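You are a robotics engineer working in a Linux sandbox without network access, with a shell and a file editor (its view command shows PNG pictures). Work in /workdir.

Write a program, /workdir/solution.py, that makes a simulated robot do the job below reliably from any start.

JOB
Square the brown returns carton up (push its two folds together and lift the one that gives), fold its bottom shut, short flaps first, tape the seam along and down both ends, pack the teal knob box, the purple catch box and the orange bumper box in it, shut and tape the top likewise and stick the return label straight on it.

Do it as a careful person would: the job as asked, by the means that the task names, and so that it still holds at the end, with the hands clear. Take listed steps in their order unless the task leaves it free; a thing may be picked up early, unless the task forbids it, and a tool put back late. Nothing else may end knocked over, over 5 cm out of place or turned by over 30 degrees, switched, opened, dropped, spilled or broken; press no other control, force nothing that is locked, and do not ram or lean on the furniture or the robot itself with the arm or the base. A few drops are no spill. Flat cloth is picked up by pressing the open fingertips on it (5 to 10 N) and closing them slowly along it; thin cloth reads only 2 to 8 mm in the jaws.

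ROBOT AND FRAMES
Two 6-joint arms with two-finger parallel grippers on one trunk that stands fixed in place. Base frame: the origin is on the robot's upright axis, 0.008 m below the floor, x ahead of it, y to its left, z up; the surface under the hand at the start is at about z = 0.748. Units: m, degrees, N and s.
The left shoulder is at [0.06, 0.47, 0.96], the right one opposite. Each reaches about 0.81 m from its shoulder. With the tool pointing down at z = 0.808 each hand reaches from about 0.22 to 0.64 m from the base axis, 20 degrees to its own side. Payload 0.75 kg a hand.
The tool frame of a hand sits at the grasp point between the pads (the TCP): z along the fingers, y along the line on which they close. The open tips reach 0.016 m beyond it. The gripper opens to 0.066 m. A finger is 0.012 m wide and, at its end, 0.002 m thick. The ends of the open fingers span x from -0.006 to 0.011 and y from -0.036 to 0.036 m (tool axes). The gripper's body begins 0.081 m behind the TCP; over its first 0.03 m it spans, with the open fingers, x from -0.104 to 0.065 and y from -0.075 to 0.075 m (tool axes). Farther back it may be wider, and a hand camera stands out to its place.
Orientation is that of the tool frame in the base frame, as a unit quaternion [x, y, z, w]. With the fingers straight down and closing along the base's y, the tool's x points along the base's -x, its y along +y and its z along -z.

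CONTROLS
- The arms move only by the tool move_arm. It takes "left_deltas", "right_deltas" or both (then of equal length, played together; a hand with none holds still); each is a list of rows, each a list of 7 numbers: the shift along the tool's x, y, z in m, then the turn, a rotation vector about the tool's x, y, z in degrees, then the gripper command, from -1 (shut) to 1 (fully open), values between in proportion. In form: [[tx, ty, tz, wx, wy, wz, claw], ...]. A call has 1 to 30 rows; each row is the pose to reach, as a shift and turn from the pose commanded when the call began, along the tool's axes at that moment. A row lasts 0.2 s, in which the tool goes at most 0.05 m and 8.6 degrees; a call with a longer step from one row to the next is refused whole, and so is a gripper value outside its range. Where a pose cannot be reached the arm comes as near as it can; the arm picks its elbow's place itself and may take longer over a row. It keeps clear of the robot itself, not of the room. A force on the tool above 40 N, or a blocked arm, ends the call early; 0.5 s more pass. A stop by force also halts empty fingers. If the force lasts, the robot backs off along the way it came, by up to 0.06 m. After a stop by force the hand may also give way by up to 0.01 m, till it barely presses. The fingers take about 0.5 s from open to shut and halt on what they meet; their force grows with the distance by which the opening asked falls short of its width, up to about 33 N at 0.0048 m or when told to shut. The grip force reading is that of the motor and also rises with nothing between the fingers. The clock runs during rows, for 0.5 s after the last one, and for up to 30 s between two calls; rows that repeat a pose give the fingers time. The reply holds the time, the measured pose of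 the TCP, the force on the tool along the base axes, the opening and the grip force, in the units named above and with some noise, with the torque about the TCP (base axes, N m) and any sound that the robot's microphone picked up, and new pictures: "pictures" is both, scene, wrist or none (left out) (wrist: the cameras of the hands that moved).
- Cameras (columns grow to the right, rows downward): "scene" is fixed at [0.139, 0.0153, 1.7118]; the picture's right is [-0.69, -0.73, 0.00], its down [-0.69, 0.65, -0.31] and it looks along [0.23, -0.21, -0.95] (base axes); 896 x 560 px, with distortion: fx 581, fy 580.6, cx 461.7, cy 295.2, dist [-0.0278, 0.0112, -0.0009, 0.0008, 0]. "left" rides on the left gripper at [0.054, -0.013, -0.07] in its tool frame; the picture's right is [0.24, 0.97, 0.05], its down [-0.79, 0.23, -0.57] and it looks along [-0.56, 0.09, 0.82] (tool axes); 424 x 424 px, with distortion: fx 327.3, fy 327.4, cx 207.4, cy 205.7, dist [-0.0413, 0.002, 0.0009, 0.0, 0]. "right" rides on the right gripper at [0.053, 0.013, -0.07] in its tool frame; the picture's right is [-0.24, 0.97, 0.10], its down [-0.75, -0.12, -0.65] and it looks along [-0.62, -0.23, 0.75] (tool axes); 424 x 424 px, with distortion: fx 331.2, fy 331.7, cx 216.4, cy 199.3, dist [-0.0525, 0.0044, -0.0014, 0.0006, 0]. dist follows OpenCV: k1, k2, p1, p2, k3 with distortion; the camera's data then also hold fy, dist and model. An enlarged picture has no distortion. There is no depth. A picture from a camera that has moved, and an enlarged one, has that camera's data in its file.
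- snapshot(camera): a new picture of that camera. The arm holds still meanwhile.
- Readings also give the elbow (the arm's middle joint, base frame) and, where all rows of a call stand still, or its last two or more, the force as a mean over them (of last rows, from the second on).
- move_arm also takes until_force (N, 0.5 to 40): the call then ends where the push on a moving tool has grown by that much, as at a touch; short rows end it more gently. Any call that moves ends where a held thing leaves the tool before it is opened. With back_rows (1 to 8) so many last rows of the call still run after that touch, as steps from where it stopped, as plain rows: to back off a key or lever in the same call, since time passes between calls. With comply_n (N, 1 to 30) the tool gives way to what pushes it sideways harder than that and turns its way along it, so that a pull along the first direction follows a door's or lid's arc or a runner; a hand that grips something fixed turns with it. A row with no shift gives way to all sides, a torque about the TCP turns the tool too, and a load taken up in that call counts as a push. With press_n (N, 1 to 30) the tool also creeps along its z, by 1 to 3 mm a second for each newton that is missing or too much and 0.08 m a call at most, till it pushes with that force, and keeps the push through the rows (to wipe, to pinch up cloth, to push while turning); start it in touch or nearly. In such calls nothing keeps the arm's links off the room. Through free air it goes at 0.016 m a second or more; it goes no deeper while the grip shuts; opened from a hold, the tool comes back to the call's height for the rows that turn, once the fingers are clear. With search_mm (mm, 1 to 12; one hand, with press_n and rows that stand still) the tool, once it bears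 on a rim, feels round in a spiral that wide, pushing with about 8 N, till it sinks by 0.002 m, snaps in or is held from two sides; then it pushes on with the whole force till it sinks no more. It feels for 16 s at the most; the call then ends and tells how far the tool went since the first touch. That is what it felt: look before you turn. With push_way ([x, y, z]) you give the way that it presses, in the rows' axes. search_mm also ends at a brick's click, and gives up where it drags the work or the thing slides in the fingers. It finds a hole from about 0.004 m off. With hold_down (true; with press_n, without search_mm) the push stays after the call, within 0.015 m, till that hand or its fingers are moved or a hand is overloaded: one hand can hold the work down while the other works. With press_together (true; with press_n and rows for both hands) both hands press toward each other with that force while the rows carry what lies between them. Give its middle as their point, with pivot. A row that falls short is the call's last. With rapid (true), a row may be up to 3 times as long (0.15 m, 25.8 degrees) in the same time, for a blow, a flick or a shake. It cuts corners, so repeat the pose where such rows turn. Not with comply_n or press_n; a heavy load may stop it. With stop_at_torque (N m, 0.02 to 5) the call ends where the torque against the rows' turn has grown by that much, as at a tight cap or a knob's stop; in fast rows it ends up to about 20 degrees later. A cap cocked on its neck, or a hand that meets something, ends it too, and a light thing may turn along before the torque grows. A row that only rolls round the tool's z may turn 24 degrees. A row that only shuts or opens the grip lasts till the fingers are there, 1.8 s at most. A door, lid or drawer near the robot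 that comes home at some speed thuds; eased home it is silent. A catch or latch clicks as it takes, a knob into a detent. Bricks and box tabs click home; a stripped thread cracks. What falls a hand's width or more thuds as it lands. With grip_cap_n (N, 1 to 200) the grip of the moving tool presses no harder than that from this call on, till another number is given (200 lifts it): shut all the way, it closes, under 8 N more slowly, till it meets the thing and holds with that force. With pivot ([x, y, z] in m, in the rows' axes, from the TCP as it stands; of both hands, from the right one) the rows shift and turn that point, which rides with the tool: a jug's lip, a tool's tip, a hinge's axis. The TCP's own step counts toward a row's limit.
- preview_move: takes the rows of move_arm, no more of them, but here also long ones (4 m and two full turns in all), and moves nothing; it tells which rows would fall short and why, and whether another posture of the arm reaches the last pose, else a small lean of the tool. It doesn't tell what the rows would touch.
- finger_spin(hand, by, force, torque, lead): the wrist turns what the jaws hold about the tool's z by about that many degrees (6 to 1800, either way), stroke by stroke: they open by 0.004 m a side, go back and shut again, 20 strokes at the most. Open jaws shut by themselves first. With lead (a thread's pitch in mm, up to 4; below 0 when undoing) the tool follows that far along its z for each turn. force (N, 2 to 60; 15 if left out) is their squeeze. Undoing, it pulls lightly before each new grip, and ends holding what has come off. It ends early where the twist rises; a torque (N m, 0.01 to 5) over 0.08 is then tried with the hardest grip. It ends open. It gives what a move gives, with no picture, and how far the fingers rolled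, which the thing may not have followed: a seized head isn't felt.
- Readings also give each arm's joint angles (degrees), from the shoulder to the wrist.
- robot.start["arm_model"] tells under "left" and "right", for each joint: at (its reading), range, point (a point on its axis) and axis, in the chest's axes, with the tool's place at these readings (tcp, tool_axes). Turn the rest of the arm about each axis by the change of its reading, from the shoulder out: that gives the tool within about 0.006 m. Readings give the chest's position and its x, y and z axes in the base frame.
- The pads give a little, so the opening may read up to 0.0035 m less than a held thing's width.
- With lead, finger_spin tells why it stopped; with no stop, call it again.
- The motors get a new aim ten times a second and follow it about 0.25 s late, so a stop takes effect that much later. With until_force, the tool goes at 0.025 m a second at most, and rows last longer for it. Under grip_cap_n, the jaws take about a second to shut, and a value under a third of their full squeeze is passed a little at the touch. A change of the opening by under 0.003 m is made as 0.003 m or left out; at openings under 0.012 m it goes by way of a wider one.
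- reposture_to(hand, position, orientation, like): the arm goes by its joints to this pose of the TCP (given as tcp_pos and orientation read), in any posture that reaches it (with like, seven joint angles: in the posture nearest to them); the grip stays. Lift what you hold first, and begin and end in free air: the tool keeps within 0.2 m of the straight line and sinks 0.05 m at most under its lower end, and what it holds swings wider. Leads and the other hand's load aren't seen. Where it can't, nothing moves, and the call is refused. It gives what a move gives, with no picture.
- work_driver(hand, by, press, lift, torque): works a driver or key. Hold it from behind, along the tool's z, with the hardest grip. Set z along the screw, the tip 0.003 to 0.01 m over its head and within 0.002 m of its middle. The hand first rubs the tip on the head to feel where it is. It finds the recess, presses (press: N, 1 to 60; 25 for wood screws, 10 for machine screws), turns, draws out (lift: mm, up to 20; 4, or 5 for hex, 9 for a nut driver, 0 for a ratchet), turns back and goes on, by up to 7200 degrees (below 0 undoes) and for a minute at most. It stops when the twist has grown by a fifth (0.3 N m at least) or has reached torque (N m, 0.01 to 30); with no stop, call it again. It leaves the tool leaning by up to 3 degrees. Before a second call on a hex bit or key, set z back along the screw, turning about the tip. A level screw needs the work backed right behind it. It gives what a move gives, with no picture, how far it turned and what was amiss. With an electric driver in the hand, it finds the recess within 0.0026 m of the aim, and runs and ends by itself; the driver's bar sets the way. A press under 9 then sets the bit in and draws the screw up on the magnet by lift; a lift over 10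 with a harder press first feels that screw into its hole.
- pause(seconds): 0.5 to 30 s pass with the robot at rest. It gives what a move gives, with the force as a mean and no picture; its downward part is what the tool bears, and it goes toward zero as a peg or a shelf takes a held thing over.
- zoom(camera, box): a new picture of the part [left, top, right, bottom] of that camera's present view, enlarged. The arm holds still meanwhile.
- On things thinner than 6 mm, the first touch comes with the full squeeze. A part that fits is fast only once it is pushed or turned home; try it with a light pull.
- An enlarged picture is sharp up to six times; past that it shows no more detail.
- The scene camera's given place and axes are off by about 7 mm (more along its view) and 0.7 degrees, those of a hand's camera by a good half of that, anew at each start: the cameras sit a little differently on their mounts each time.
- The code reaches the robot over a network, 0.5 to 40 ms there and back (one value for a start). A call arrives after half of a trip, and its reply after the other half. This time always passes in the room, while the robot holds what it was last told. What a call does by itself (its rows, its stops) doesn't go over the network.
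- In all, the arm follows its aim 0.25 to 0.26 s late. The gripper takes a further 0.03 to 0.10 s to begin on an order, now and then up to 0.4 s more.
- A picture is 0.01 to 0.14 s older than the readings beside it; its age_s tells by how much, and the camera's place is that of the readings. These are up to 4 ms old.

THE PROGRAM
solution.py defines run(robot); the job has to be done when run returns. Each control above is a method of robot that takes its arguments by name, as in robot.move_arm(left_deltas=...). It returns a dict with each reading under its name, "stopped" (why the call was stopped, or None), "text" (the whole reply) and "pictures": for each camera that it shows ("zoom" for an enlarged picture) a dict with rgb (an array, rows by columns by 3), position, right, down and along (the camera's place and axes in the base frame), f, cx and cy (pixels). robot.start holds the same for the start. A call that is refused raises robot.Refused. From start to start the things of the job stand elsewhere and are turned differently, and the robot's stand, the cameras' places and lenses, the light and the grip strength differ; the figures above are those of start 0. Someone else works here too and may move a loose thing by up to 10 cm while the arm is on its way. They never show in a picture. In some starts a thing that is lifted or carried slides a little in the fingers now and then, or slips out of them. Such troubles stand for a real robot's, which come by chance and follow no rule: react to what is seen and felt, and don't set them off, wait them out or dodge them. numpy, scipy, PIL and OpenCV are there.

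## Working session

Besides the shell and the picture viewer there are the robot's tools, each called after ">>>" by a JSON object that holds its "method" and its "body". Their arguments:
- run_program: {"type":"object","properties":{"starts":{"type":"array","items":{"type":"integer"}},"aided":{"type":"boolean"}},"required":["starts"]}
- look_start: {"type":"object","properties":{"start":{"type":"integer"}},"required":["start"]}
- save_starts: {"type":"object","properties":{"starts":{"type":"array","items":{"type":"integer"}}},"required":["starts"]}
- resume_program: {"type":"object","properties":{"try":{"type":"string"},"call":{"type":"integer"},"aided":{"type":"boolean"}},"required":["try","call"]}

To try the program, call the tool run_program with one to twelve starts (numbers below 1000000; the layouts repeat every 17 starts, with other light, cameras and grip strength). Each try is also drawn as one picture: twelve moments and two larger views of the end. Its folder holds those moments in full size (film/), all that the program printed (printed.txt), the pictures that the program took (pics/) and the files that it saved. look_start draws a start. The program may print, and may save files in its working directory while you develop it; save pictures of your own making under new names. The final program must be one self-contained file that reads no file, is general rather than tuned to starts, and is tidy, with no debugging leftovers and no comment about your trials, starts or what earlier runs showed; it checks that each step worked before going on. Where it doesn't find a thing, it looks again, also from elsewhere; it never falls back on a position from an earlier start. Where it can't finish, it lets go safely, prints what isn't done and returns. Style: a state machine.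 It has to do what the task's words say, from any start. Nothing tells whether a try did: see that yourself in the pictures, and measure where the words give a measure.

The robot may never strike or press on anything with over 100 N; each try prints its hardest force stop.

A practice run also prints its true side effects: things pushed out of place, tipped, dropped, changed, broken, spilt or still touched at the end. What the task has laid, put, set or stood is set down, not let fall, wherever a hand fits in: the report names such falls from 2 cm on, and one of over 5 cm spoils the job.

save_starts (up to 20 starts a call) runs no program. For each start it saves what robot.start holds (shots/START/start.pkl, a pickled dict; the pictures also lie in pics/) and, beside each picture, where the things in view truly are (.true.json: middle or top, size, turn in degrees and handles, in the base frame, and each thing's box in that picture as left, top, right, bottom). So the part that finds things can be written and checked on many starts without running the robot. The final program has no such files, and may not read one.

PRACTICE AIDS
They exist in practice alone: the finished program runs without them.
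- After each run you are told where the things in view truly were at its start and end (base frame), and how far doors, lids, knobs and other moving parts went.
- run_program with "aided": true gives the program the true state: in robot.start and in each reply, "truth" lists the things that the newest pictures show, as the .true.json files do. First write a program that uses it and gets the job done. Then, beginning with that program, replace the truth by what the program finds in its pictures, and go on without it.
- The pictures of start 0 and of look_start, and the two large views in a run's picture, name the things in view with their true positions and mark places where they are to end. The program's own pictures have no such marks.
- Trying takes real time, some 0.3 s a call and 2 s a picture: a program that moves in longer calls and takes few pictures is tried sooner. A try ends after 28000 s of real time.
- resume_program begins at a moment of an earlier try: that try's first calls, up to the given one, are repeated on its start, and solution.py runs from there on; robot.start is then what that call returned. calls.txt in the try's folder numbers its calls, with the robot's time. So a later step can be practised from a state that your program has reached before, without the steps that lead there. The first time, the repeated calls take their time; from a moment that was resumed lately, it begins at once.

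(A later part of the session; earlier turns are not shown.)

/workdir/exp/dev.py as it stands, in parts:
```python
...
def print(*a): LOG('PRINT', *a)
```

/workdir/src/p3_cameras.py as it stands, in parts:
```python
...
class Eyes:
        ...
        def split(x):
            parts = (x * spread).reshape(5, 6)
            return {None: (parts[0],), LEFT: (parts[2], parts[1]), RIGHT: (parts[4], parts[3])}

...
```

View /workdir/v/a.jpg

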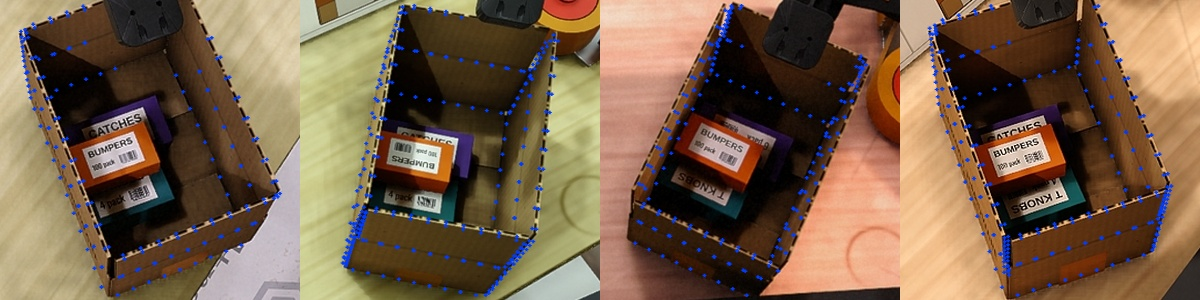

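>>> {"method": "run_program", "body": {"starts": [204,209,210,211,215,216,220], "aided": true}}

```text
start 204: the program ran to its end; ended at 1513 s after 780 calls; force stops 0; side effects: none; picture: runs/089_start204/film.png
truly, at the start (base frame, m): brown returns carton middle [0.357, -0.201, 0.75], turned -76.0 degrees; teal knob box middle [0.276, 0.021, 0.766], turned 25.0 degrees; brown returns carton inside top [0.313, -0.212, 0.826], turned -76.0 degrees; purple catch box middle [0.389, 0.064, 0.765], turned 85.0 degrees; orange bumper box middle [0.256, 0.129, 0.763], turned 48.0 degrees; return label middle [0.53, 0.082, 0.823], turned -108.0 degrees; brown returns carton left wall middle [0.348, -0.167, 0.756], turned to 2.0 degrees (shut 90.0, open 0.0); brown returns carton back wall middle [0.393, -0.346, 0.759], turned to 178.0 degrees (shut 90.0, open 0.0); brown returns carton front top flap middle [0.443, -0.179, 0.75], turned to 0.0 degrees (shut 90.0, open 0.0); brown returns carton left top flap middle [0.43, -0.146, 0.756], turned to 0.0 degrees (shut 90.0, open 0.0); brown returns carton back top flap middle [0.48, -0.324, 0.759], turned to 0.0 degrees (shut 90.0, open 0.0); brown returns carton front bottom flap middle [0.271, -0.223, 0.75], turned to 0.0 degrees (shut 90.0, open 0.0); brown returns carton left bottom flap middle [0.266, -0.188, 0.756], turned to 0.0 degrees (shut 90.0, open 0.0); brown returns carton back bottom flap middle [0.307, -0.368, 0.759], turned to 0.0 degrees (shut 90.0, open 0.0); brown returns carton right wall middle [0.402, -0.38, 0.752], turned to 2.0 degrees (shut 90.0, open 0.0); door panel middle [0.395, 0.228, 0.763], turned 4.0 degrees
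truly, at the end (base frame, m): brown returns carton middle [0.392, -0.132, 0.8], turned -37.0 degrees; return label middle [0.351, -0.175, 0.853], turned -124.0 degrees; locking bar middle [0.221, 0.511, 0.758], turned -97.0 degrees; plain stile middle [0.362, 0.326, 0.757], turned -176.0 degrees; door panel middle [0.26, 0.218, 0.763], turned 4.0 degrees; door panel middle [0.395, 0.228, 0.763], turned 4.0 degrees; door leaflet middle [0.621, 0.592, 0.88], turned -86.0 degrees
truly, parts that move: brown returns carton left wall turns from 90 (shut) to 0 (open) degrees: 2 at the start, 2 to 135 on the way, 88.7 at the end; brown returns carton back wall turns from 90 (shut) to 0 (open) degrees: 178 at the start, 45 to 178 on the way, 91.3 at the end; brown returns carton front top flap turns from 90 (shut) to 0 (open) degrees: 0 at the start, -1.5 to 90.8 on the way, 90.3 at the end; brown returns carton left top flap turns from 90 (shut) to 0 (open) degrees: 0 at the start, 0 to 158.2 on the way, 91.3 at the end; brown returns carton back top flap turns from 90 (shut) to 0 (open) degrees: 0 at the start, -2.5 to 90.5 on the way, 90.4 at the end; brown returns carton front bottom flap turns from 90 (shut) to 0 (open) degrees: 0 at the start, 0 to 90.9 on the way, 90 at the end; brown returns carton left bottom flap turns from 90 (shut) to 0 (open) degrees: 0 at the start, 0 to 166.2 on the way, 89.7 at the end; brown returns carton back bottom flap turns from 90 (shut) to 0 (open) degrees: 0 at the start, -5.5 to 90.6 on the way, 90 at the end

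start 209: the program ran to its end; ended at 1192 s after 636 calls; force stops 3, the hardest at 50 N; side effects: none; picture: runs/089_start209/film.png
truly, at the start (base frame, m): brown returns carton middle [0.453, -0.269, 0.737], turned -94.0 degrees; teal knob box middle [0.331, -0.033, 0.754], turned -3.0 degrees; brown returns carton inside top [0.409, -0.266, 0.814], turned -94.0 degrees; purple catch box middle [0.469, 0.028, 0.753], turned 57.0 degrees; orange bumper box middle [0.331, 0.08, 0.751], turned 60.0 degrees; return label middle [0.586, -0.016, 0.81], turned -82.0 degrees; brown returns carton front bottom flap middle [0.365, -0.263, 0.737], turned to 0.0 degrees (shut 90.0, open 0.0); brown returns carton left bottom flap middle [0.371, -0.228, 0.743], turned to 0.0 degrees (shut 90.0, open 0.0); brown returns carton back bottom flap middle [0.354, -0.412, 0.746], turned to 0.0 degrees (shut 90.0, open 0.0); brown returns carton left wall middle [0.456, -0.234, 0.743], turned to 2.0 degrees (shut 90.0, open 0.0); brown returns carton back wall middle [0.442, -0.419, 0.746], turned to 178.0 degrees (shut 90.0, open 0.0); brown returns carton left top flap middle [0.54, -0.24, 0.743], turned to 0.0 degrees (shut 90.0, open 0.0); brown returns carton front top flap middle [0.542, -0.275, 0.737], turned to 0.0 degrees (shut 90.0, open 0.0); brown returns carton back top flap middle [0.531, -0.425, 0.746], turned to 0.0 degrees (shut 90.0, open 0.0); door panel middle [0.372, 0.175, 0.75], turned -17.0 degrees; red tape gun middle [0.438, -0.622, 0.764], turned 27.0 degrees
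truly, at the end (base frame, m): brown returns carton middle [0.448, -0.124, 0.787], turned -34.0 degrees; teal knob box middle [0.411, -0.17, 0.758], turned -121.0 degrees; purple catch box middle [0.472, -0.209, 0.769], turned 58.0 degrees; orange bumper box middle [0.417, -0.164, 0.794], turned 55.0 degrees; return label middle [0.586, -0.016, 0.81], turned -82.0 degrees; brown returns carton back top flap middle [0.365, -0.254, 0.876], turned to -0.1 degrees (shut 90.0, open 0.0); brown returns carton back wall middle [0.365, -0.254, 0.788], turned to 91.0 degrees (shut 90.0, open 0.0); red tape gun middle [0.435, -0.618, 0.764], turned 25.0 degrees; brown returns carton right top flap middle [0.47, -0.231, 0.846], turned to 72.2 degrees (shut 90.0, open 0.0); brown returns carton left top flap middle [0.325, -0.134, 0.87], turned to 20.0 degrees (shut 90.0, open 0.0); brown returns carton right wall middle [0.5, -0.251, 0.788], turned to 89.0 degrees (shut 90.0, open 0.0); brown returns carton back bottom flap middle [0.386, -0.222, 0.737], turned to 90.0 degrees (shut 90.0, open 0.0); plain stile middle [0.499, 0.266, 0.744], turned 175.0 degrees; door panel middle [0.372, 0.175, 0.75], turned -17.0 degrees; brown returns carton front top flap middle [0.448, -0.125, 0.876], turned to 1.4 degrees (shut 90.0, open 0.0); brown returns carton left wall middle [0.314, -0.127, 0.788], turned to 89.0 degrees (shut 90.0, open 0.0)
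truly, parts that move: brown returns carton front bottom flap turns from 90 (shut) to 0 (open) degrees: 0 at the start, 0 to 90.6 on the way, 90 at the end; brown returns carton left bottom flap turns from 90 (shut) to 0 (open) degrees: 0 at the start, 0 to 172 on the way, 90.4 at the end; brown returns carton back bottom flap turns from 90 (shut) to 0 (open) degrees: 0 at the start, -4.5 to 90.5 on the way, 90 at the end; brown returns carton left wall turns from 90 (shut) to 0 (open) degrees: 2 at the start, 2 to 135 on the way, 89 at the end; brown returns carton back wall turns from 90 (shut) to 0 (open) degrees: 178 at the start, 45 to 178 on the way, 91 at the end; brown returns carton left top flap turns from 90 (shut) to 0 (open) degrees: 0 at the start, 0 to 22.3 on the way, 20 at the end; brown returns carton front top flap turns from 90 (shut) to 0 (open) degrees: 0 at the start, -6.2 to 2.6 on the way, 1.4 at the end; brown returns carton back top flap turns from 90 (shut) to 0 (open) degrees: 0 at the start, -10.1 to 2.5 on the way, -0.1 at the end

start 210: the program ran to its end; ended at 1190 s after 591 calls; force stops 0; side effects: none; picture: runs/089_start210/film.png
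truly, at the start (base frame, m): brown returns carton middle [0.324, -0.192, 0.738], turned -87.0 degrees; teal knob box middle [0.315, 0.145, 0.754], turned 77.0 degrees; brown returns carton inside top [0.28, -0.194, 0.815], turned -87.0 degrees; purple catch box middle [0.398, 0.051, 0.753], turned 78.0 degrees; orange bumper box middle [0.281, 0.025, 0.751], turned -21.0 degrees; return label middle [0.514, 0.051, 0.812], turned -90.0 degrees; label feeder middle [0.54, 0.051, 0.774], turned -90.0 degrees; brown returns carton left wall middle [0.323, -0.157, 0.745], turned to 2.0 degrees (shut 90.0, open 0.0); brown returns carton left top flap middle [0.407, -0.152, 0.745], turned to 0.0 degrees (shut 90.0, open 0.0); door panel middle [0.449, 0.227, 0.751], turned -8.0 degrees; door panel middle [0.311, 0.254, 0.751], turned -9.0 degrees; brown returns carton left bottom flap middle [0.238, -0.161, 0.745], turned to 0.0 degrees (shut 90.0, open 0.0); brown returns carton front top flap middle [0.413, -0.187, 0.738], turned to 0.0 degrees (shut 90.0, open 0.0); brown returns carton back wall middle [0.332, -0.341, 0.747], turned to 178.0 degrees (shut 90.0, open 0.0); brown returns carton back top flap middle [0.421, -0.337, 0.747], turned to 0.0 degrees (shut 90.0, open 0.0); brown returns carton front bottom flap middle [0.236, -0.196, 0.738], turned to 0.0 degrees (shut 90.0, open 0.0)
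truly, at the end (base frame, m): brown returns carton middle [0.44, -0.102, 0.789], turned -39.0 degrees; return label middle [0.412, -0.137, 0.841], turned -130.0 degrees; red tape gun middle [0.344, -0.509, 0.765], turned -2.0 degrees; locking bar middle [0.365, 0.572, 0.746], turned -98.0 degrees; plain stile middle [0.43, 0.337, 0.747], turned 175.0 degrees; brown returns carton back top flap middle [0.368, -0.193, 0.839], turned to 90.7 degrees (shut 90.0, open 0.0); door panel middle [0.311, 0.254, 0.751], turned -9.0 degrees; brown returns carton back wall middle [0.344, -0.222, 0.789], turned to 90.5 degrees (shut 90.0, open 0.0); brown returns carton right top flap middle [0.45, -0.209, 0.83], turned to 97.7 degrees (shut 90.0, open 0.0); brown returns carton right wall middle [0.479, -0.232, 0.789], turned to 89.5 degrees (shut 90.0, open 0.0); door panel middle [0.449, 0.227, 0.751], turned -8.0 degrees; brown returns carton left top flap middle [0.335, -0.116, 0.831], turned to 96.1 degrees (shut 90.0, open 0.0); brown returns carton front top flap middle [0.416, -0.132, 0.839], turned to 90.7 degrees (shut 90.0, open 0.0)
truly, parts that move: brown returns carton left wall turns from 90 (shut) to 0 (open) degrees: 2 at the start, 2 to 135 on the way, 89.5 at the end; brown returns carton left top flap turns from 90 (shut) to 0 (open) degrees: 0 at the start, 0 to 155.8 on the way, 96.1 at the end; brown returns carton left bottom flap turns from 90 (shut) to 0 (open) degrees: 0 at the start, 0 to 159.3 on the way, 89.7 at the end; brown returns carton front top flap turns from 90 (shut) to 0 (open) degrees: 0 at the start, -2.6 to 90.9 on the way, 90.7 at the end; brown returns carton back wall turns from 90 (shut) to 0 (open) degrees: 178 at the start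, 45 to 178 on the way, 90.5 at the end; brown returns carton back top flap turns from 90 (shut) to 0 (open) degrees: 0 at the start, -3.5 to 90.9 on the way, 90.7 at the end; brown returns carton front bottom flap turns from 90 (shut) to 0 (open) degrees: 0 at the start, -1.9 to 90.4 on the way, 90 at the end; brown returns carton back bottom flap turns from 90 (shut) to 0 (open) degrees: 0 at the start, -10.8 to 90.4 on the way, 90 at the end

start 211: the program ran to its end; ended at 782 s after 352 calls; force stops 0; side effects: none; picture: runs/089_start211/film.png
truly, at the start (base frame, m): brown returns carton middle [0.413, -0.122, 0.738], turned -74.0 degrees; teal knob box middle [0.402, 0.063, 0.754], turned 118.0 degrees; brown returns carton inside top [0.371, -0.135, 0.815], turned -74.0 degrees; purple catch box middle [0.505, 0.095, 0.753], turned -105.0 degrees; orange bumper box middle [0.451, 0.188, 0.751], turned -95.0 degrees; return label middle [0.665, 0.141, 0.812], turned -98.0 degrees; brown returns carton back bottom flap middle [0.371, -0.291, 0.747], turned to 0.0 degrees (shut 90.0, open 0.0); brown returns carton front bottom flap middle [0.328, -0.148, 0.738], turned to 0.0 degrees (shut 90.0, open 0.0); brown returns carton back wall middle [0.456, -0.266, 0.747], turned to 178.0 degrees (shut 90.0, open 0.0); brown returns carton left bottom flap middle [0.322, -0.113, 0.745], turned to 0.0 degrees (shut 90.0, open 0.0); brown returns carton left wall middle [0.403, -0.089, 0.745], turned to 2.0 degrees (shut 90.0, open 0.0); brown returns carton back top flap middle [0.541, -0.241, 0.747], turned to 0.0 degrees (shut 90.0, open 0.0); brown returns carton front top flap middle [0.499, -0.097, 0.738], turned to 0.0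 degrees (shut 90.0, open 0.0); brown returns carton left top flap middle [0.485, -0.065, 0.745], turned to 0.0 degrees (shut 90.0, open 0.0); door panel middle [0.425, 0.292, 0.752], turned -2.0 degrees; red tape gun middle [0.49, -0.476, 0.765], turned 43.0 degrees
truly, at the end (base frame, m): brown returns carton middle [0.427, -0.235, 0.863], turned -27.0 degrees; teal knob box middle [0.387, 0.122, 0.754], turned 118.0 degrees; brown returns carton inside top [0.462, -0.167, 0.907], turned -27.0 degrees; purple catch box middle [0.519, 0.095, 0.753], turned -75.0 degrees; orange bumper box middle [0.451, 0.188, 0.751], turned -95.0 degrees; return label middle [0.665, 0.141, 0.812], turned -98.0 degrees; door panel middle [0.425, 0.292, 0.752], turned -2.0 degrees; red tape gun middle [0.487, -0.478, 0.765], turned 45.0 degrees; locking bar middle [0.416, 0.649, 0.746], turned -85.0 degrees; brown returns carton front bottom flap middle [0.445, -0.201, 0.913], turned to 90.9 degrees (shut 90.0, open 0.0); plain stile middle [0.598, 0.372, 0.746], turned 174.0 degrees
truly, parts that move: brown returns carton back bottom flap turns from 90 (shut) to 0 (open) degrees: 0 at the start, -7.4 to 90.9 on the way, 90.8 at the end; brown returns carton front bottom flap turns from 90 (shut) to 0 (open) degrees: 0 at the start, -2.2 to 91 on the way, 90.9 at the end; brown returns carton back wall turns from 90 (shut) to 0 (open) degrees: 178 at the start, 45 to 178 on the way, 89.8 at the end; brown returns carton left bottom flap turns from 90 (shut) to 0 (open) degrees: 0 at the start, -0.8 to 163.2 on the way, 98 at the end; brown returns carton left wall turns from 90 (shut) to 0 (open) degrees: 2 at the start, 2 to 135 on the way, 90.2 at the end; brown returns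 carton back top flap turns from 90 (shut) to 0 (open) degrees: 0 at the start, -3.8 to 2 on the way, 0.1 at the end; brown returns carton front top flap turns from 90 (shut) to 0 (open) degrees: 0 at the start, 0 to 5.4 on the way, 3.1 at the end; brown returns carton left top flap turns from 90 (shut) to 0 (open) degrees: 0 at the start, 0 to 0 on the way, -0 at the end

start 215: the program ran to its end; ended at 1437 s after 746 calls; force stops 0; side effects: none; picture: runs/089_start215/film.png
truly, at the start (base frame, m): brown returns carton middle [0.408, -0.138, 0.744], turned -84.0 degrees; teal knob box middle [0.297, 0.094, 0.76], turned 6.0 degrees; brown returns carton inside top [0.364, -0.143, 0.821], turned -84.0 degrees; purple catch box middle [0.41, 0.083, 0.759], turned -66.0 degrees; orange bumper box middle [0.362, 0.172, 0.757], turned 0.0 degrees; return label middle [0.521, 0.112, 0.817], turned -82.0 degrees; door panel middle [0.331, 0.259, 0.757], turned -4.0 degrees; door panel middle [0.459, 0.253, 0.757], turned 7.0 degrees; label feeder middle [0.547, 0.115, 0.78], turned -82.0 degrees; brown returns carton left bottom flap middle [0.32, -0.112, 0.75], turned to 0.0 degrees (shut 90.0, open 0.0); brown returns carton front bottom flap middle [0.32, -0.148, 0.744], turned to 0.0 degrees (shut 90.0, open 0.0); brown returns carton left wall middle [0.404, -0.103, 0.75], turned to 2.0 degrees (shut 90.0, open 0.0); brown returns carton back bottom flap middle [0.335, -0.297, 0.753], turned to 0.0 degrees (shut 90.0, open 0.0); plain stile middle [0.408, 0.373, 0.752], turned 177.0 degrees; brown returns carton left top flap middle [0.489, -0.095, 0.75], turned to 0.0 degrees (shut 90.0, open 0.0); brown returns carton back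 wall middle [0.424, -0.287, 0.753], turned to 178.0 degrees (shut 90.0, open 0.0)
truly, at the end (base frame, m): brown returns carton middle [0.409, -0.11, 0.794], turned -34.0 degrees; return label middle [0.379, -0.149, 0.847], turned -124.0 degrees; plain stile middle [0.408, 0.373, 0.752], turned 177.0 degrees; locking bar middle [0.345, 0.625, 0.751], turned -87.0 degrees; door panel middle [0.331, 0.259, 0.757], turned -4.0 degrees; door panel middle [0.459, 0.253, 0.757], turned 7.0 degrees
truly, parts that move: brown returns carton left bottom flap turns from 90 (shut) to 0 (open) degrees: 0 at the start, 0 to 156.3 on the way, 89.7 at the end; brown returns carton front bottom flap turns from 90 (shut) to 0 (open) degrees: 0 at the start, 0 to 90.6 on the way, 90 at the end; brown returns carton left wall turns from 90 (shut) to 0 (open) degrees: 2 at the start, 2 to 135 on the way, 90.1 at the end; brown returns carton back bottom flap turns from 90 (shut) to 0 (open) degrees: 0 at the start, -4.4 to 90.5 on the way, 90 at the end; brown returns carton left top flap turns from 90 (shut) to 0 (open) degrees: 0 at the start, 0 to 163.4 on the way, 95 at the end; brown returns carton back wall turns from 90 (shut) to 0 (open) degrees: 178 at the start, 45 to 178 on the way, 89.9 at the end; brown returns carton right bottom flap turns from 90 (shut) to 0 (open) degrees: -0 at the start, -0.2 to 164.3 on the way, 89.7 at the end; brown returns carton right wall turns from 90 (shut) to 0 (open) degrees: 2 at the start, 2 to 135 on the way, 90.1 at the end

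start 216: the program ran to its end; ended at 1329 s after 755 calls; force stops 0; side effects: none; picture: runs/089_start216/film.png
truly, at the start (base frame, m): brown returns carton middle [0.362, -0.17, 0.744], turned -81.0 degrees; teal knob box middle [0.317, 0.003, 0.76], turned -27.0 degrees; brown returns carton inside top [0.318, -0.177, 0.82], turned -81.0 degrees; purple catch box middle [0.426, 0.005, 0.759], turned 91.0 degrees; orange bumper box middle [0.33, 0.119, 0.757], turned -157.0 degrees; return label middle [0.581, 0.072, 0.817], turned -84.0 degrees; brown returns carton left wall middle [0.356, -0.135, 0.75], turned to 2.0 degrees (shut 90.0, open 0.0); brown returns carton back wall middle [0.386, -0.318, 0.753], turned to 178.0 degrees (shut 90.0, open 0.0); brown returns carton front bottom flap middle [0.274, -0.184, 0.744], turned to 0.0 degrees (shut 90.0, open 0.0); brown returns carton left bottom flap middle [0.273, -0.149, 0.75], turned to 0.0 degrees (shut 90.0, open 0.0); brown returns carton back bottom flap middle [0.298, -0.332, 0.753], turned to 0.0 degrees (shut 90.0, open 0.0); brown returns carton front top flap middle [0.45, -0.155, 0.744], turned to 0.0 degrees (shut 90.0, open 0.0); brown returns carton left top flap middle [0.44, -0.121, 0.75], turned to 0.0 degrees (shut 90.0, open 0.0); brown returns carton back top flap middle [0.474, -0.303, 0.753], turned to 0.0 degrees (shut 90.0, open 0.0); door panel middle [0.326, 0.207, 0.757], turned 4.0 degrees; door panel middle [0.474, 0.215, 0.757], turned 15.0 degrees
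truly, at the end (base frame, m): brown returns carton middle [0.407, -0.099, 0.794], turned -34.0 degrees; teal knob box middle [0.357, -0.124, 0.766], turned -124.0 degrees; purple catch box middle [0.396, -0.164, 0.765], turned 57.0 degrees; orange bumper box middle [0.379, -0.141, 0.797], turned -123.0 degrees; return label middle [0.581, 0.072, 0.817], turned -84.0 degrees; locking bar middle [0.28, 0.501, 0.751], turned -91.0 degrees; plain stile middle [0.429, 0.314, 0.752], turned -176.0 degrees; red tape gun middle [0.465, -0.511, 0.771], turned -3.0 degrees; door panel middle [0.326, 0.207, 0.757], turned 4.0 degrees; door panel middle [0.474, 0.215, 0.757], turned 15.0 degrees
truly, parts that move: brown returns carton left wall turns from 90 (shut) to 0 (open) degrees: 2 at the start, 2 to 135 on the way, 89 at the end; brown returns carton back wall turns from 90 (shut) to 0 (open) degrees: 178 at the start, 45 to 178 on the way, 91 at the end; brown returns carton front bottom flap turns from 90 (shut) to 0 (open) degrees: 0 at the start, 0 to 90.7 on the way, 90 at the end; brown returns carton left bottom flap turns from 90 (shut) to 0 (open) degrees: 0 at the start, 0 to 164.6 on the way, 89.7 at the end; brown returns carton back bottom flap turns from 90 (shut) to 0 (open) degrees: 0 at the start, -4.9 to 90.6 on the way, 90 at the end; brown returns carton front top flap turns from 90 (shut) to 0 (open) degrees: 0 at the start, -2.5 to 90.8 on the way, 52.9 at the end; brown returns carton left top flap turns from 90 (shut) to 0 (open) degrees: 0 at the start, -0.6 to 164.1 on the way, 93.8 at the end; brown returns carton back top flap turns from 90 (shut) to 0 (open) degrees: 0 at the start, -3.2 to 90.7 on the way, 53.5 at the end

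start 220: the program ran to its end; ended at 1037 s after 581 calls; force stops 0; side effects: none; picture: runs/089_start220/film.png
truly, at the start (base frame, m): brown returns carton middle [0.386, -0.131, 0.734], turned -92.0 degrees; teal knob box middle [0.36, 0.196, 0.751], turned -174.0 degrees; brown returns carton inside top [0.341, -0.129, 0.81], turned -92.0 degrees; purple catch box middle [0.487, 0.065, 0.75], turned -75.0 degrees; orange bumper box middle [0.358, 0.101, 0.748], turned -2.0 degrees; return label middle [0.621, 0.108, 0.807], turned -99.0 degrees; brown returns carton left bottom flap middle [0.302, -0.093, 0.74], turned to 0.0 degrees (shut 90.0, open 0.0); brown returns carton front bottom flap middle [0.297, -0.128, 0.734], turned to 0.0 degrees (shut 90.0, open 0.0); brown returns carton left wall middle [0.387, -0.096, 0.74], turned to 2.0 degrees (shut 90.0, open 0.0); brown returns carton back bottom flap middle [0.293, -0.278, 0.743], turned to 0.0 degrees (shut 90.0, open 0.0); brown returns carton back wall middle [0.381, -0.281, 0.743], turned to 178.0 degrees (shut 90.0, open 0.0); door panel middle [0.386, 0.292, 0.747], turned -2.0 degrees; brown returns carton left top flap middle [0.472, -0.098, 0.74], turned to 0.0 degrees (shut 90.0, open 0.0); brown returns carton front top flap middle [0.475, -0.133, 0.734], turned to 0.0 degrees (shut 90.0, open 0.0); brown returns carton back top flap middle [0.47, -0.283, 0.743], turned to 0.0 degrees (shut 90.0, open 0.0); door panel middle [0.556, 0.287, 0.747], turned -14.0 degrees
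truly, at the end (base frame, m): brown returns carton middle [0.353, -0.209, 0.858], turned -33.0 degrees; teal knob box middle [0.36, 0.196, 0.751], turned -174.0 degrees; brown returns carton inside top [0.394, -0.145, 0.903], turned -33.0 degrees; purple catch box middle [0.487, 0.067, 0.75], turned -15.0 degrees; orange bumper box middle [0.358, 0.101, 0.748], turned -2.0 degrees; return label middle [0.621, 0.108, 0.807], turned -99.0 degrees; locking bar middle [0.374, 0.612, 0.742], turned -87.0 degrees; door panel middle [0.386, 0.292, 0.747], turned -2.0 degrees; red tape gun middle [0.462, -0.461, 0.761], turned -3.0 degrees; plain stile middle [0.5, 0.387, 0.741], turned 178.0 degrees; brown returns carton front bottom flap middle [0.373, -0.177, 0.909], turned to 90.1 degrees (shut 90.0, open 0.0); brown returns carton right bottom flap middle [0.456, -0.184, 0.904], turned to 92.2 degrees (shut 90.0, open 0.0); door panel middle [0.556, 0.287, 0.747], turned -14.0 degrees
truly, parts that move: brown returns carton left bottom flap turns from 90 (shut) to 0 (open) degrees: 0 at the start, -1.4 to 163.5 on the way, 93 at the end; brown returns carton front bottom flap turns from 90 (shut) to 0 (open) degrees: 0 at the start, 0 to 90.5 on the way, 90.1 at the end; brown returns carton left wall turns from 90 (shut) to 0 (open) degrees: 2 at the start, 2 to 135 on the way, 89.9 at the end; brown returns carton back bottom flap turns from 90 (shut) to 0 (open) degrees: 0 at the start, -5.7 to 90.5 on the way, 90.2 at the end; brown returns carton back wall turns from 90 (shut) to 0 (open) degrees: 178 at the start, 45 to 178 on the way, 90.1 at the end; brown returns carton left top flap turns from 90 (shut) to 0 (open) degrees: 0 at the start, -0.1 to 0 on the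 way, -0.1 at the end; brown returns carton front top flap turns from 90 (shut) to 0 (open) degrees: 0 at the start, 0 to 13.1 on the way, 5 at the end; brown returns carton back top flap turns from 90 (shut) to 0 (open) degrees: 0 at the start, -4.1 to 13.5 on the way, -1.4 at the end
```

```bash
cd /workdir; cat > R <<'E'
#!/usr/bin/env python3
# R [run]: failures only, label result
import glob,sys,re
run=sys.argv[1] if len(sys.argv)>1 else sorted(glob.glob('runs/*'))[-1][5:8]
for d in sorted(glob.glob(f'runs/{run}_*')):
    o=[];lab=''
    for l in open(d+'/log.txt'):
        if m:=re.match(r"\[(\d+) \d+\] FAIL (\S+) \w+\(.(.*)",l): f=m[2].split('<'); o.append(f"[{m[1]} {f[-1]}/{f[0]}: {m[3][:62].replace('the ','')}]")
        if m:=re.match(r"\[\d+ \d+\] label (.*)",l): lab=m[1]
        if m:=re.match(r"\[(\d+ \d+)\] TODO (.*)",l): o.append(f"END {m[1]} {m[2][:40]}")
    print(d[9:],*o,lab)
E
chmod +x R; ./R; ./PP '089*' 3 | cut -c1-100; ./TT '089*' | cut -c1-170
```

```text
start204 [145 crease_short/crease_flap: a short flap has sprung back')] [301 check_tape/check_tape: some tape is missing')] [319 take_gun/go: move was stopped: stopped in row 6 (right hand): held ] [396 check_tape/check_tape: some tape is missing')] END 780 1513 [] (-0.015 -0.002 3 0 0 0) 0.419
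start209 [88 square/square: carton is not square')] [448 pack/pick_box: orange bumper box has come to lie out of right hand's ] [531 crease_short/go: move was stopped: stopped in row 19 (right hand): forc] [552 crease_short/grip: move was stopped: stopped in row 1 (right hand): force] [573 crease_short/grip: move was stopped: stopped in row 2 (right hand): force] [601 crease_short/crease_flap: a short flap has sprung back')] [628 crease_short/crease_flap: a short flap has sprung back')] END 636 1192 ['taping the top shut', 'return label'] 
start210 [334 pack/go: move was stopped: stopped in row 5 (left hand): held t] END 591 1190 [] (0.003 0.006 -0.832 0 0 0) 0.676
start211 [300 set_in_place/nearest_stand: there is no good place for carton')] [311 set_in_place/nearest_stand: there is no good place for carton')] [322 set_in_place/nearest_stand: there is no good place for carton')] [333 set_in_place/nearest_stand: there is no good place for carton')] [344 set_in_place/nearest_stand: there is no good place for carton')] END 352 782 ['turning over', 'teal knob box', 'purpl 
start215 [236 tape/roll: roller has missed its place on carton')] [645 check_tape/check_tape: some tape is missing')] END 746 1437 [] (-0.003 0.005 -0.109 0 0 0) 0.529
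start216 [255 tape/tape_seam: tape has not taken')] [325 check_tape/check_tape: some tape is missing')] [647 tape/tape_seam: tape has not taken')] [680 tape/roll: roller has missed its place on carton')] [701 tape/roll: roller has missed its place on carton')] [722 tape/roll: roller has missed its place on carton')] [743 tape/roll: roller has missed its place on carton')] END 755 1329 ['taping the top shut', 'return label'] 
start220 [304 check_tape/check_tape: some tape is missing')] [371 check_tape/check_tape: some tape is missing')] [439 check_tape/check_tape: some tape is missing')] [506 check_tape/check_tape: some tape is missing')] [573 check_tape/check_tape: some tape is missing')] END 581 1037 ['taping the bottom shut', 'turning over 
089_204; r0.35 pitch60/64 [-9 25 19]; P21 f33/26 LW4; P21 f31/23 LW8; P9 f9/13 LW31
089_209; r0.31 pitch59/45 [ 1 12 12]; P20 f17/23 LW3; P18 f18/21 LW8; P9 f10/12 LW17 t5
089_209; r0.34 pitch64/52 [-7 17 12]; P18 f22/21 LW29; P18 f23/22 LW29; P6 f11/9 LW32
089_210; r0.23 pitch76/60 [-9 26 19]; P22 f33/23 LW2; P22 f23/21 LW7; P15 f11/15 LW14 t6
089_211; r0.41 pitch79/61 [-14  23  20]; P18 f34/17 LW2; P18 f31/20 LW6; P8 f12/8 LW30
089_215; r0.35 pitch79/62 [-5 14 15]; P16 f21/18 LW2; P16 f20/17 LW6; P10 f10/11 LW13 t7
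089_216; r0.34 pitch68/52 [-8 20 19]; P20 f29/23 LW3; P20 f22/23 LW7; P7 f9/8 LW30
089_220; r0.31 pitch70/60 [-7 18 18]; P18 f27/22 LW3; P17 f24/18 LW6; P11 f12/11 LW15 t6

089_204@211 FW -55>-12,-5 w23.0 r2; fs 106>40,-5 r4; s ns 49>-91,-14 r0; ns 49>-91,-16 r0; NW -19>-65,-19 w23.0 r0; NW -20>-67,-15 w23.0 r0; bare[122222233] 
089_204@337 fs 98>30,-7 r5; ns 33>-103,-2 r7; s NW -18>-60,-11 w22.2 r3; bare[2] 
089_204@414 ns 33>-104,-3 r8; s bare[] 
089_204@686 s s FW -56>-10,-2 w23.5 r4; fs 96>31,-3 r5; ns 28>-128,-9 r7; s s NW -21>-66,0 w22.2 r4; bare[]
089_209@268 FW -52>-4,4 w23.0 r3; fs 101>27,2 r4; ns 26>-127,-5 r8; s NW -18>-60,-7 w22.4 r3; bare[]
089_210@186 FW -51>-3,6 w22.9 r3; fs 99>34,11 r5; ns 25>-108,15 r7; s NW -17>-63,4 w22.3 r3; bare[] 
089_210@498 s FW -59>-10,4 w23.2 r3; fs 101>38,-1 r5; ns 34>-99,0 r7; s s NW -19>-67,-1 w22.3 r4; bare[]
089_211@233 FW -55>-8,3 w23.0 r3; fs 104>37,1 r5; ns 33>-100,7 r7; s NW -11>-49,-2 w21.8 r3; bare[]
089_215@206 FW -56>-8,-2 w23.8 r0; FW -57>-12,2 w23.5 r1; 
089_215@246 fs 102>38,-7 r4; ns 37>-100,-5 r9; s NW -1>-51,-22 w22.4 r4; bare[] 
089_215@560 s ns 29>-106,-4 r8; s s NW -10>-56,-12 w22.4 r4; bare[0] 
089_215@663 FW -56>-12,5 w24.0 r1; FW -61>-17,10 w24.0 r1; s bare[]
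089_216@210 FW -38>15,-48 w22.9 r0; FW -45>15,-32 w22.9 r0; fs 93>27,-48 r0; fs 96>28,-35 r0; 
089_216@265 fs 94>31,-4 r5; ns 29>-103,-1 r7; s NW -15>-58,-13 w22.4 r3; bare[00] 
089_216@343 FW -51>-7,-1 w22.9 r3; s bare[] 
089_216@604 FW -40>9,-51 w22.9 r0; FW -43>7,-45 w22.9 r0; fs 93>27,-49 r0; fs 93>24,-54 r0; 
089_216@657 fs 99>32,-68 r0; 
089_216@690 
089_216@711 
089_216@732
089_220@212 FW -47>6,8 w23.4 r4; fs 96>26,4 r0; fs 96>29,5 r2; ns 24>-105,8 r7; NW -12>-56,17 w22.3 r0; NW -13>-56,14 w22.7 r0; s bare[33] 
089_220@322 NW -15>-57,-1 w22.3 r0; NW -13>-57,-2 w22.7 r0; bare[33] 
089_220@389 NW -14>-56,-2 w22.3 r0; NW -11>-58,-4 w22.7 r0; bare[33] 
089_220@457 NW -13>-57,1 w22.3 r0; NW -11>-59,0 w22.3 r1; s bare[3] 
089_220@524 NW -15>-56,-4 w22.3 r0; NW -10>-56,-4 w22.7 r0; bare[3]
```

```bash
cd /workdir && ls && wc -l src/*.py && ./R 089 | head -80
```

```text
B
F
G
L
P
PP
R
S
T
TC
TT
__pycache__
_e.py
build.sh
cache
dry.py
dry.sh
ed.py
exp
last.sh
mk.sh
mont.py
off.py
pics
runs
shots
sim.py
solution.py
src
start0
v
   156 src/dev0.py
    86 src/harness.py
   213 src/p1_geometry.py
   368 src/p2_motion.py
   210 src/p3_cameras.py
   152 src/p4_fitting.py
   195 src/p5_things.py
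   355 src/p6_bench.py
   449 src/p7_carton.py
   148 src/p8_boxes.py
   238 src/p9_tape.py
   115 src/p9b_label.py
   244 src/p9c_job.py
     6 src/q_run.py
  2935 total
start204 [145 crease_short/crease_flap: a short flap has sprung back')] [301 check_tape/check_tape: some tape is missing')] [319 take_gun/go: move was stopped: stopped in row 6 (right hand): held ] [396 check_tape/check_tape: some tape is missing')] END 780 1513 [] (-0.015 -0.002 3 0 0 0) 0.419
start209 [88 square/square: carton is not square')] [448 pack/pick_box: orange bumper box has come to lie out of right hand's ] [531 crease_short/go: move was stopped: stopped in row 19 (right hand): forc] [552 crease_short/grip: move was stopped: stopped in row 1 (right hand): force] [573 crease_short/grip: move was stopped: stopped in row 2 (right hand): force] [601 crease_short/crease_flap: a short flap has sprung back')] [628 crease_short/crease_flap: a short flap has sprung back')] END 636 1192 ['taping the top shut', 'return label'] 
start210 [334 pack/go: move was stopped: stopped in row 5 (left hand): held t] END 591 1190 [] (0.003 0.006 -0.832 0 0 0) 0.676
start211 [300 set_in_place/nearest_stand: there is no good place for carton')] [311 set_in_place/nearest_stand: there is no good place for carton')] [322 set_in_place/nearest_stand: there is no good place for carton')] [333 set_in_place/nearest_stand: there is no good place for carton')] [344 set_in_place/nearest_stand: there is no good place for carton')] END 352 782 ['turning over', 'teal knob box', 'purpl 
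start215 [236 tape/roll: roller has missed its place on carton')] [645 check_tape/check_tape: some tape is missing')] END 746 1437 [] (-0.003 0.005 -0.109 0 0 0) 0.529
start216 [255 tape/tape_seam: tape has not taken')] [325 check_tape/check_tape: some tape is missing')] [647 tape/tape_seam: tape has not taken')] [680 tape/roll: roller has missed its place on carton')] [701 tape/roll: roller has missed its place on carton')] [722 tape/roll: roller has missed its place on carton')] [743 tape/roll: roller has missed its place on carton')] END 755 1329 ['taping the top shut', 'return label'] 
start220 [304 check_tape/check_tape: some tape is missing')] [371 check_tape/check_tape: some tape is missing')] [439 check_tape/check_tape: some tape is missing')] [506 check_tape/check_tape: some tape is missing')] [573 check_tape/check_tape: some tape is missing')] END 581 1037 ['taping the bottom shut', 'turning over 
```

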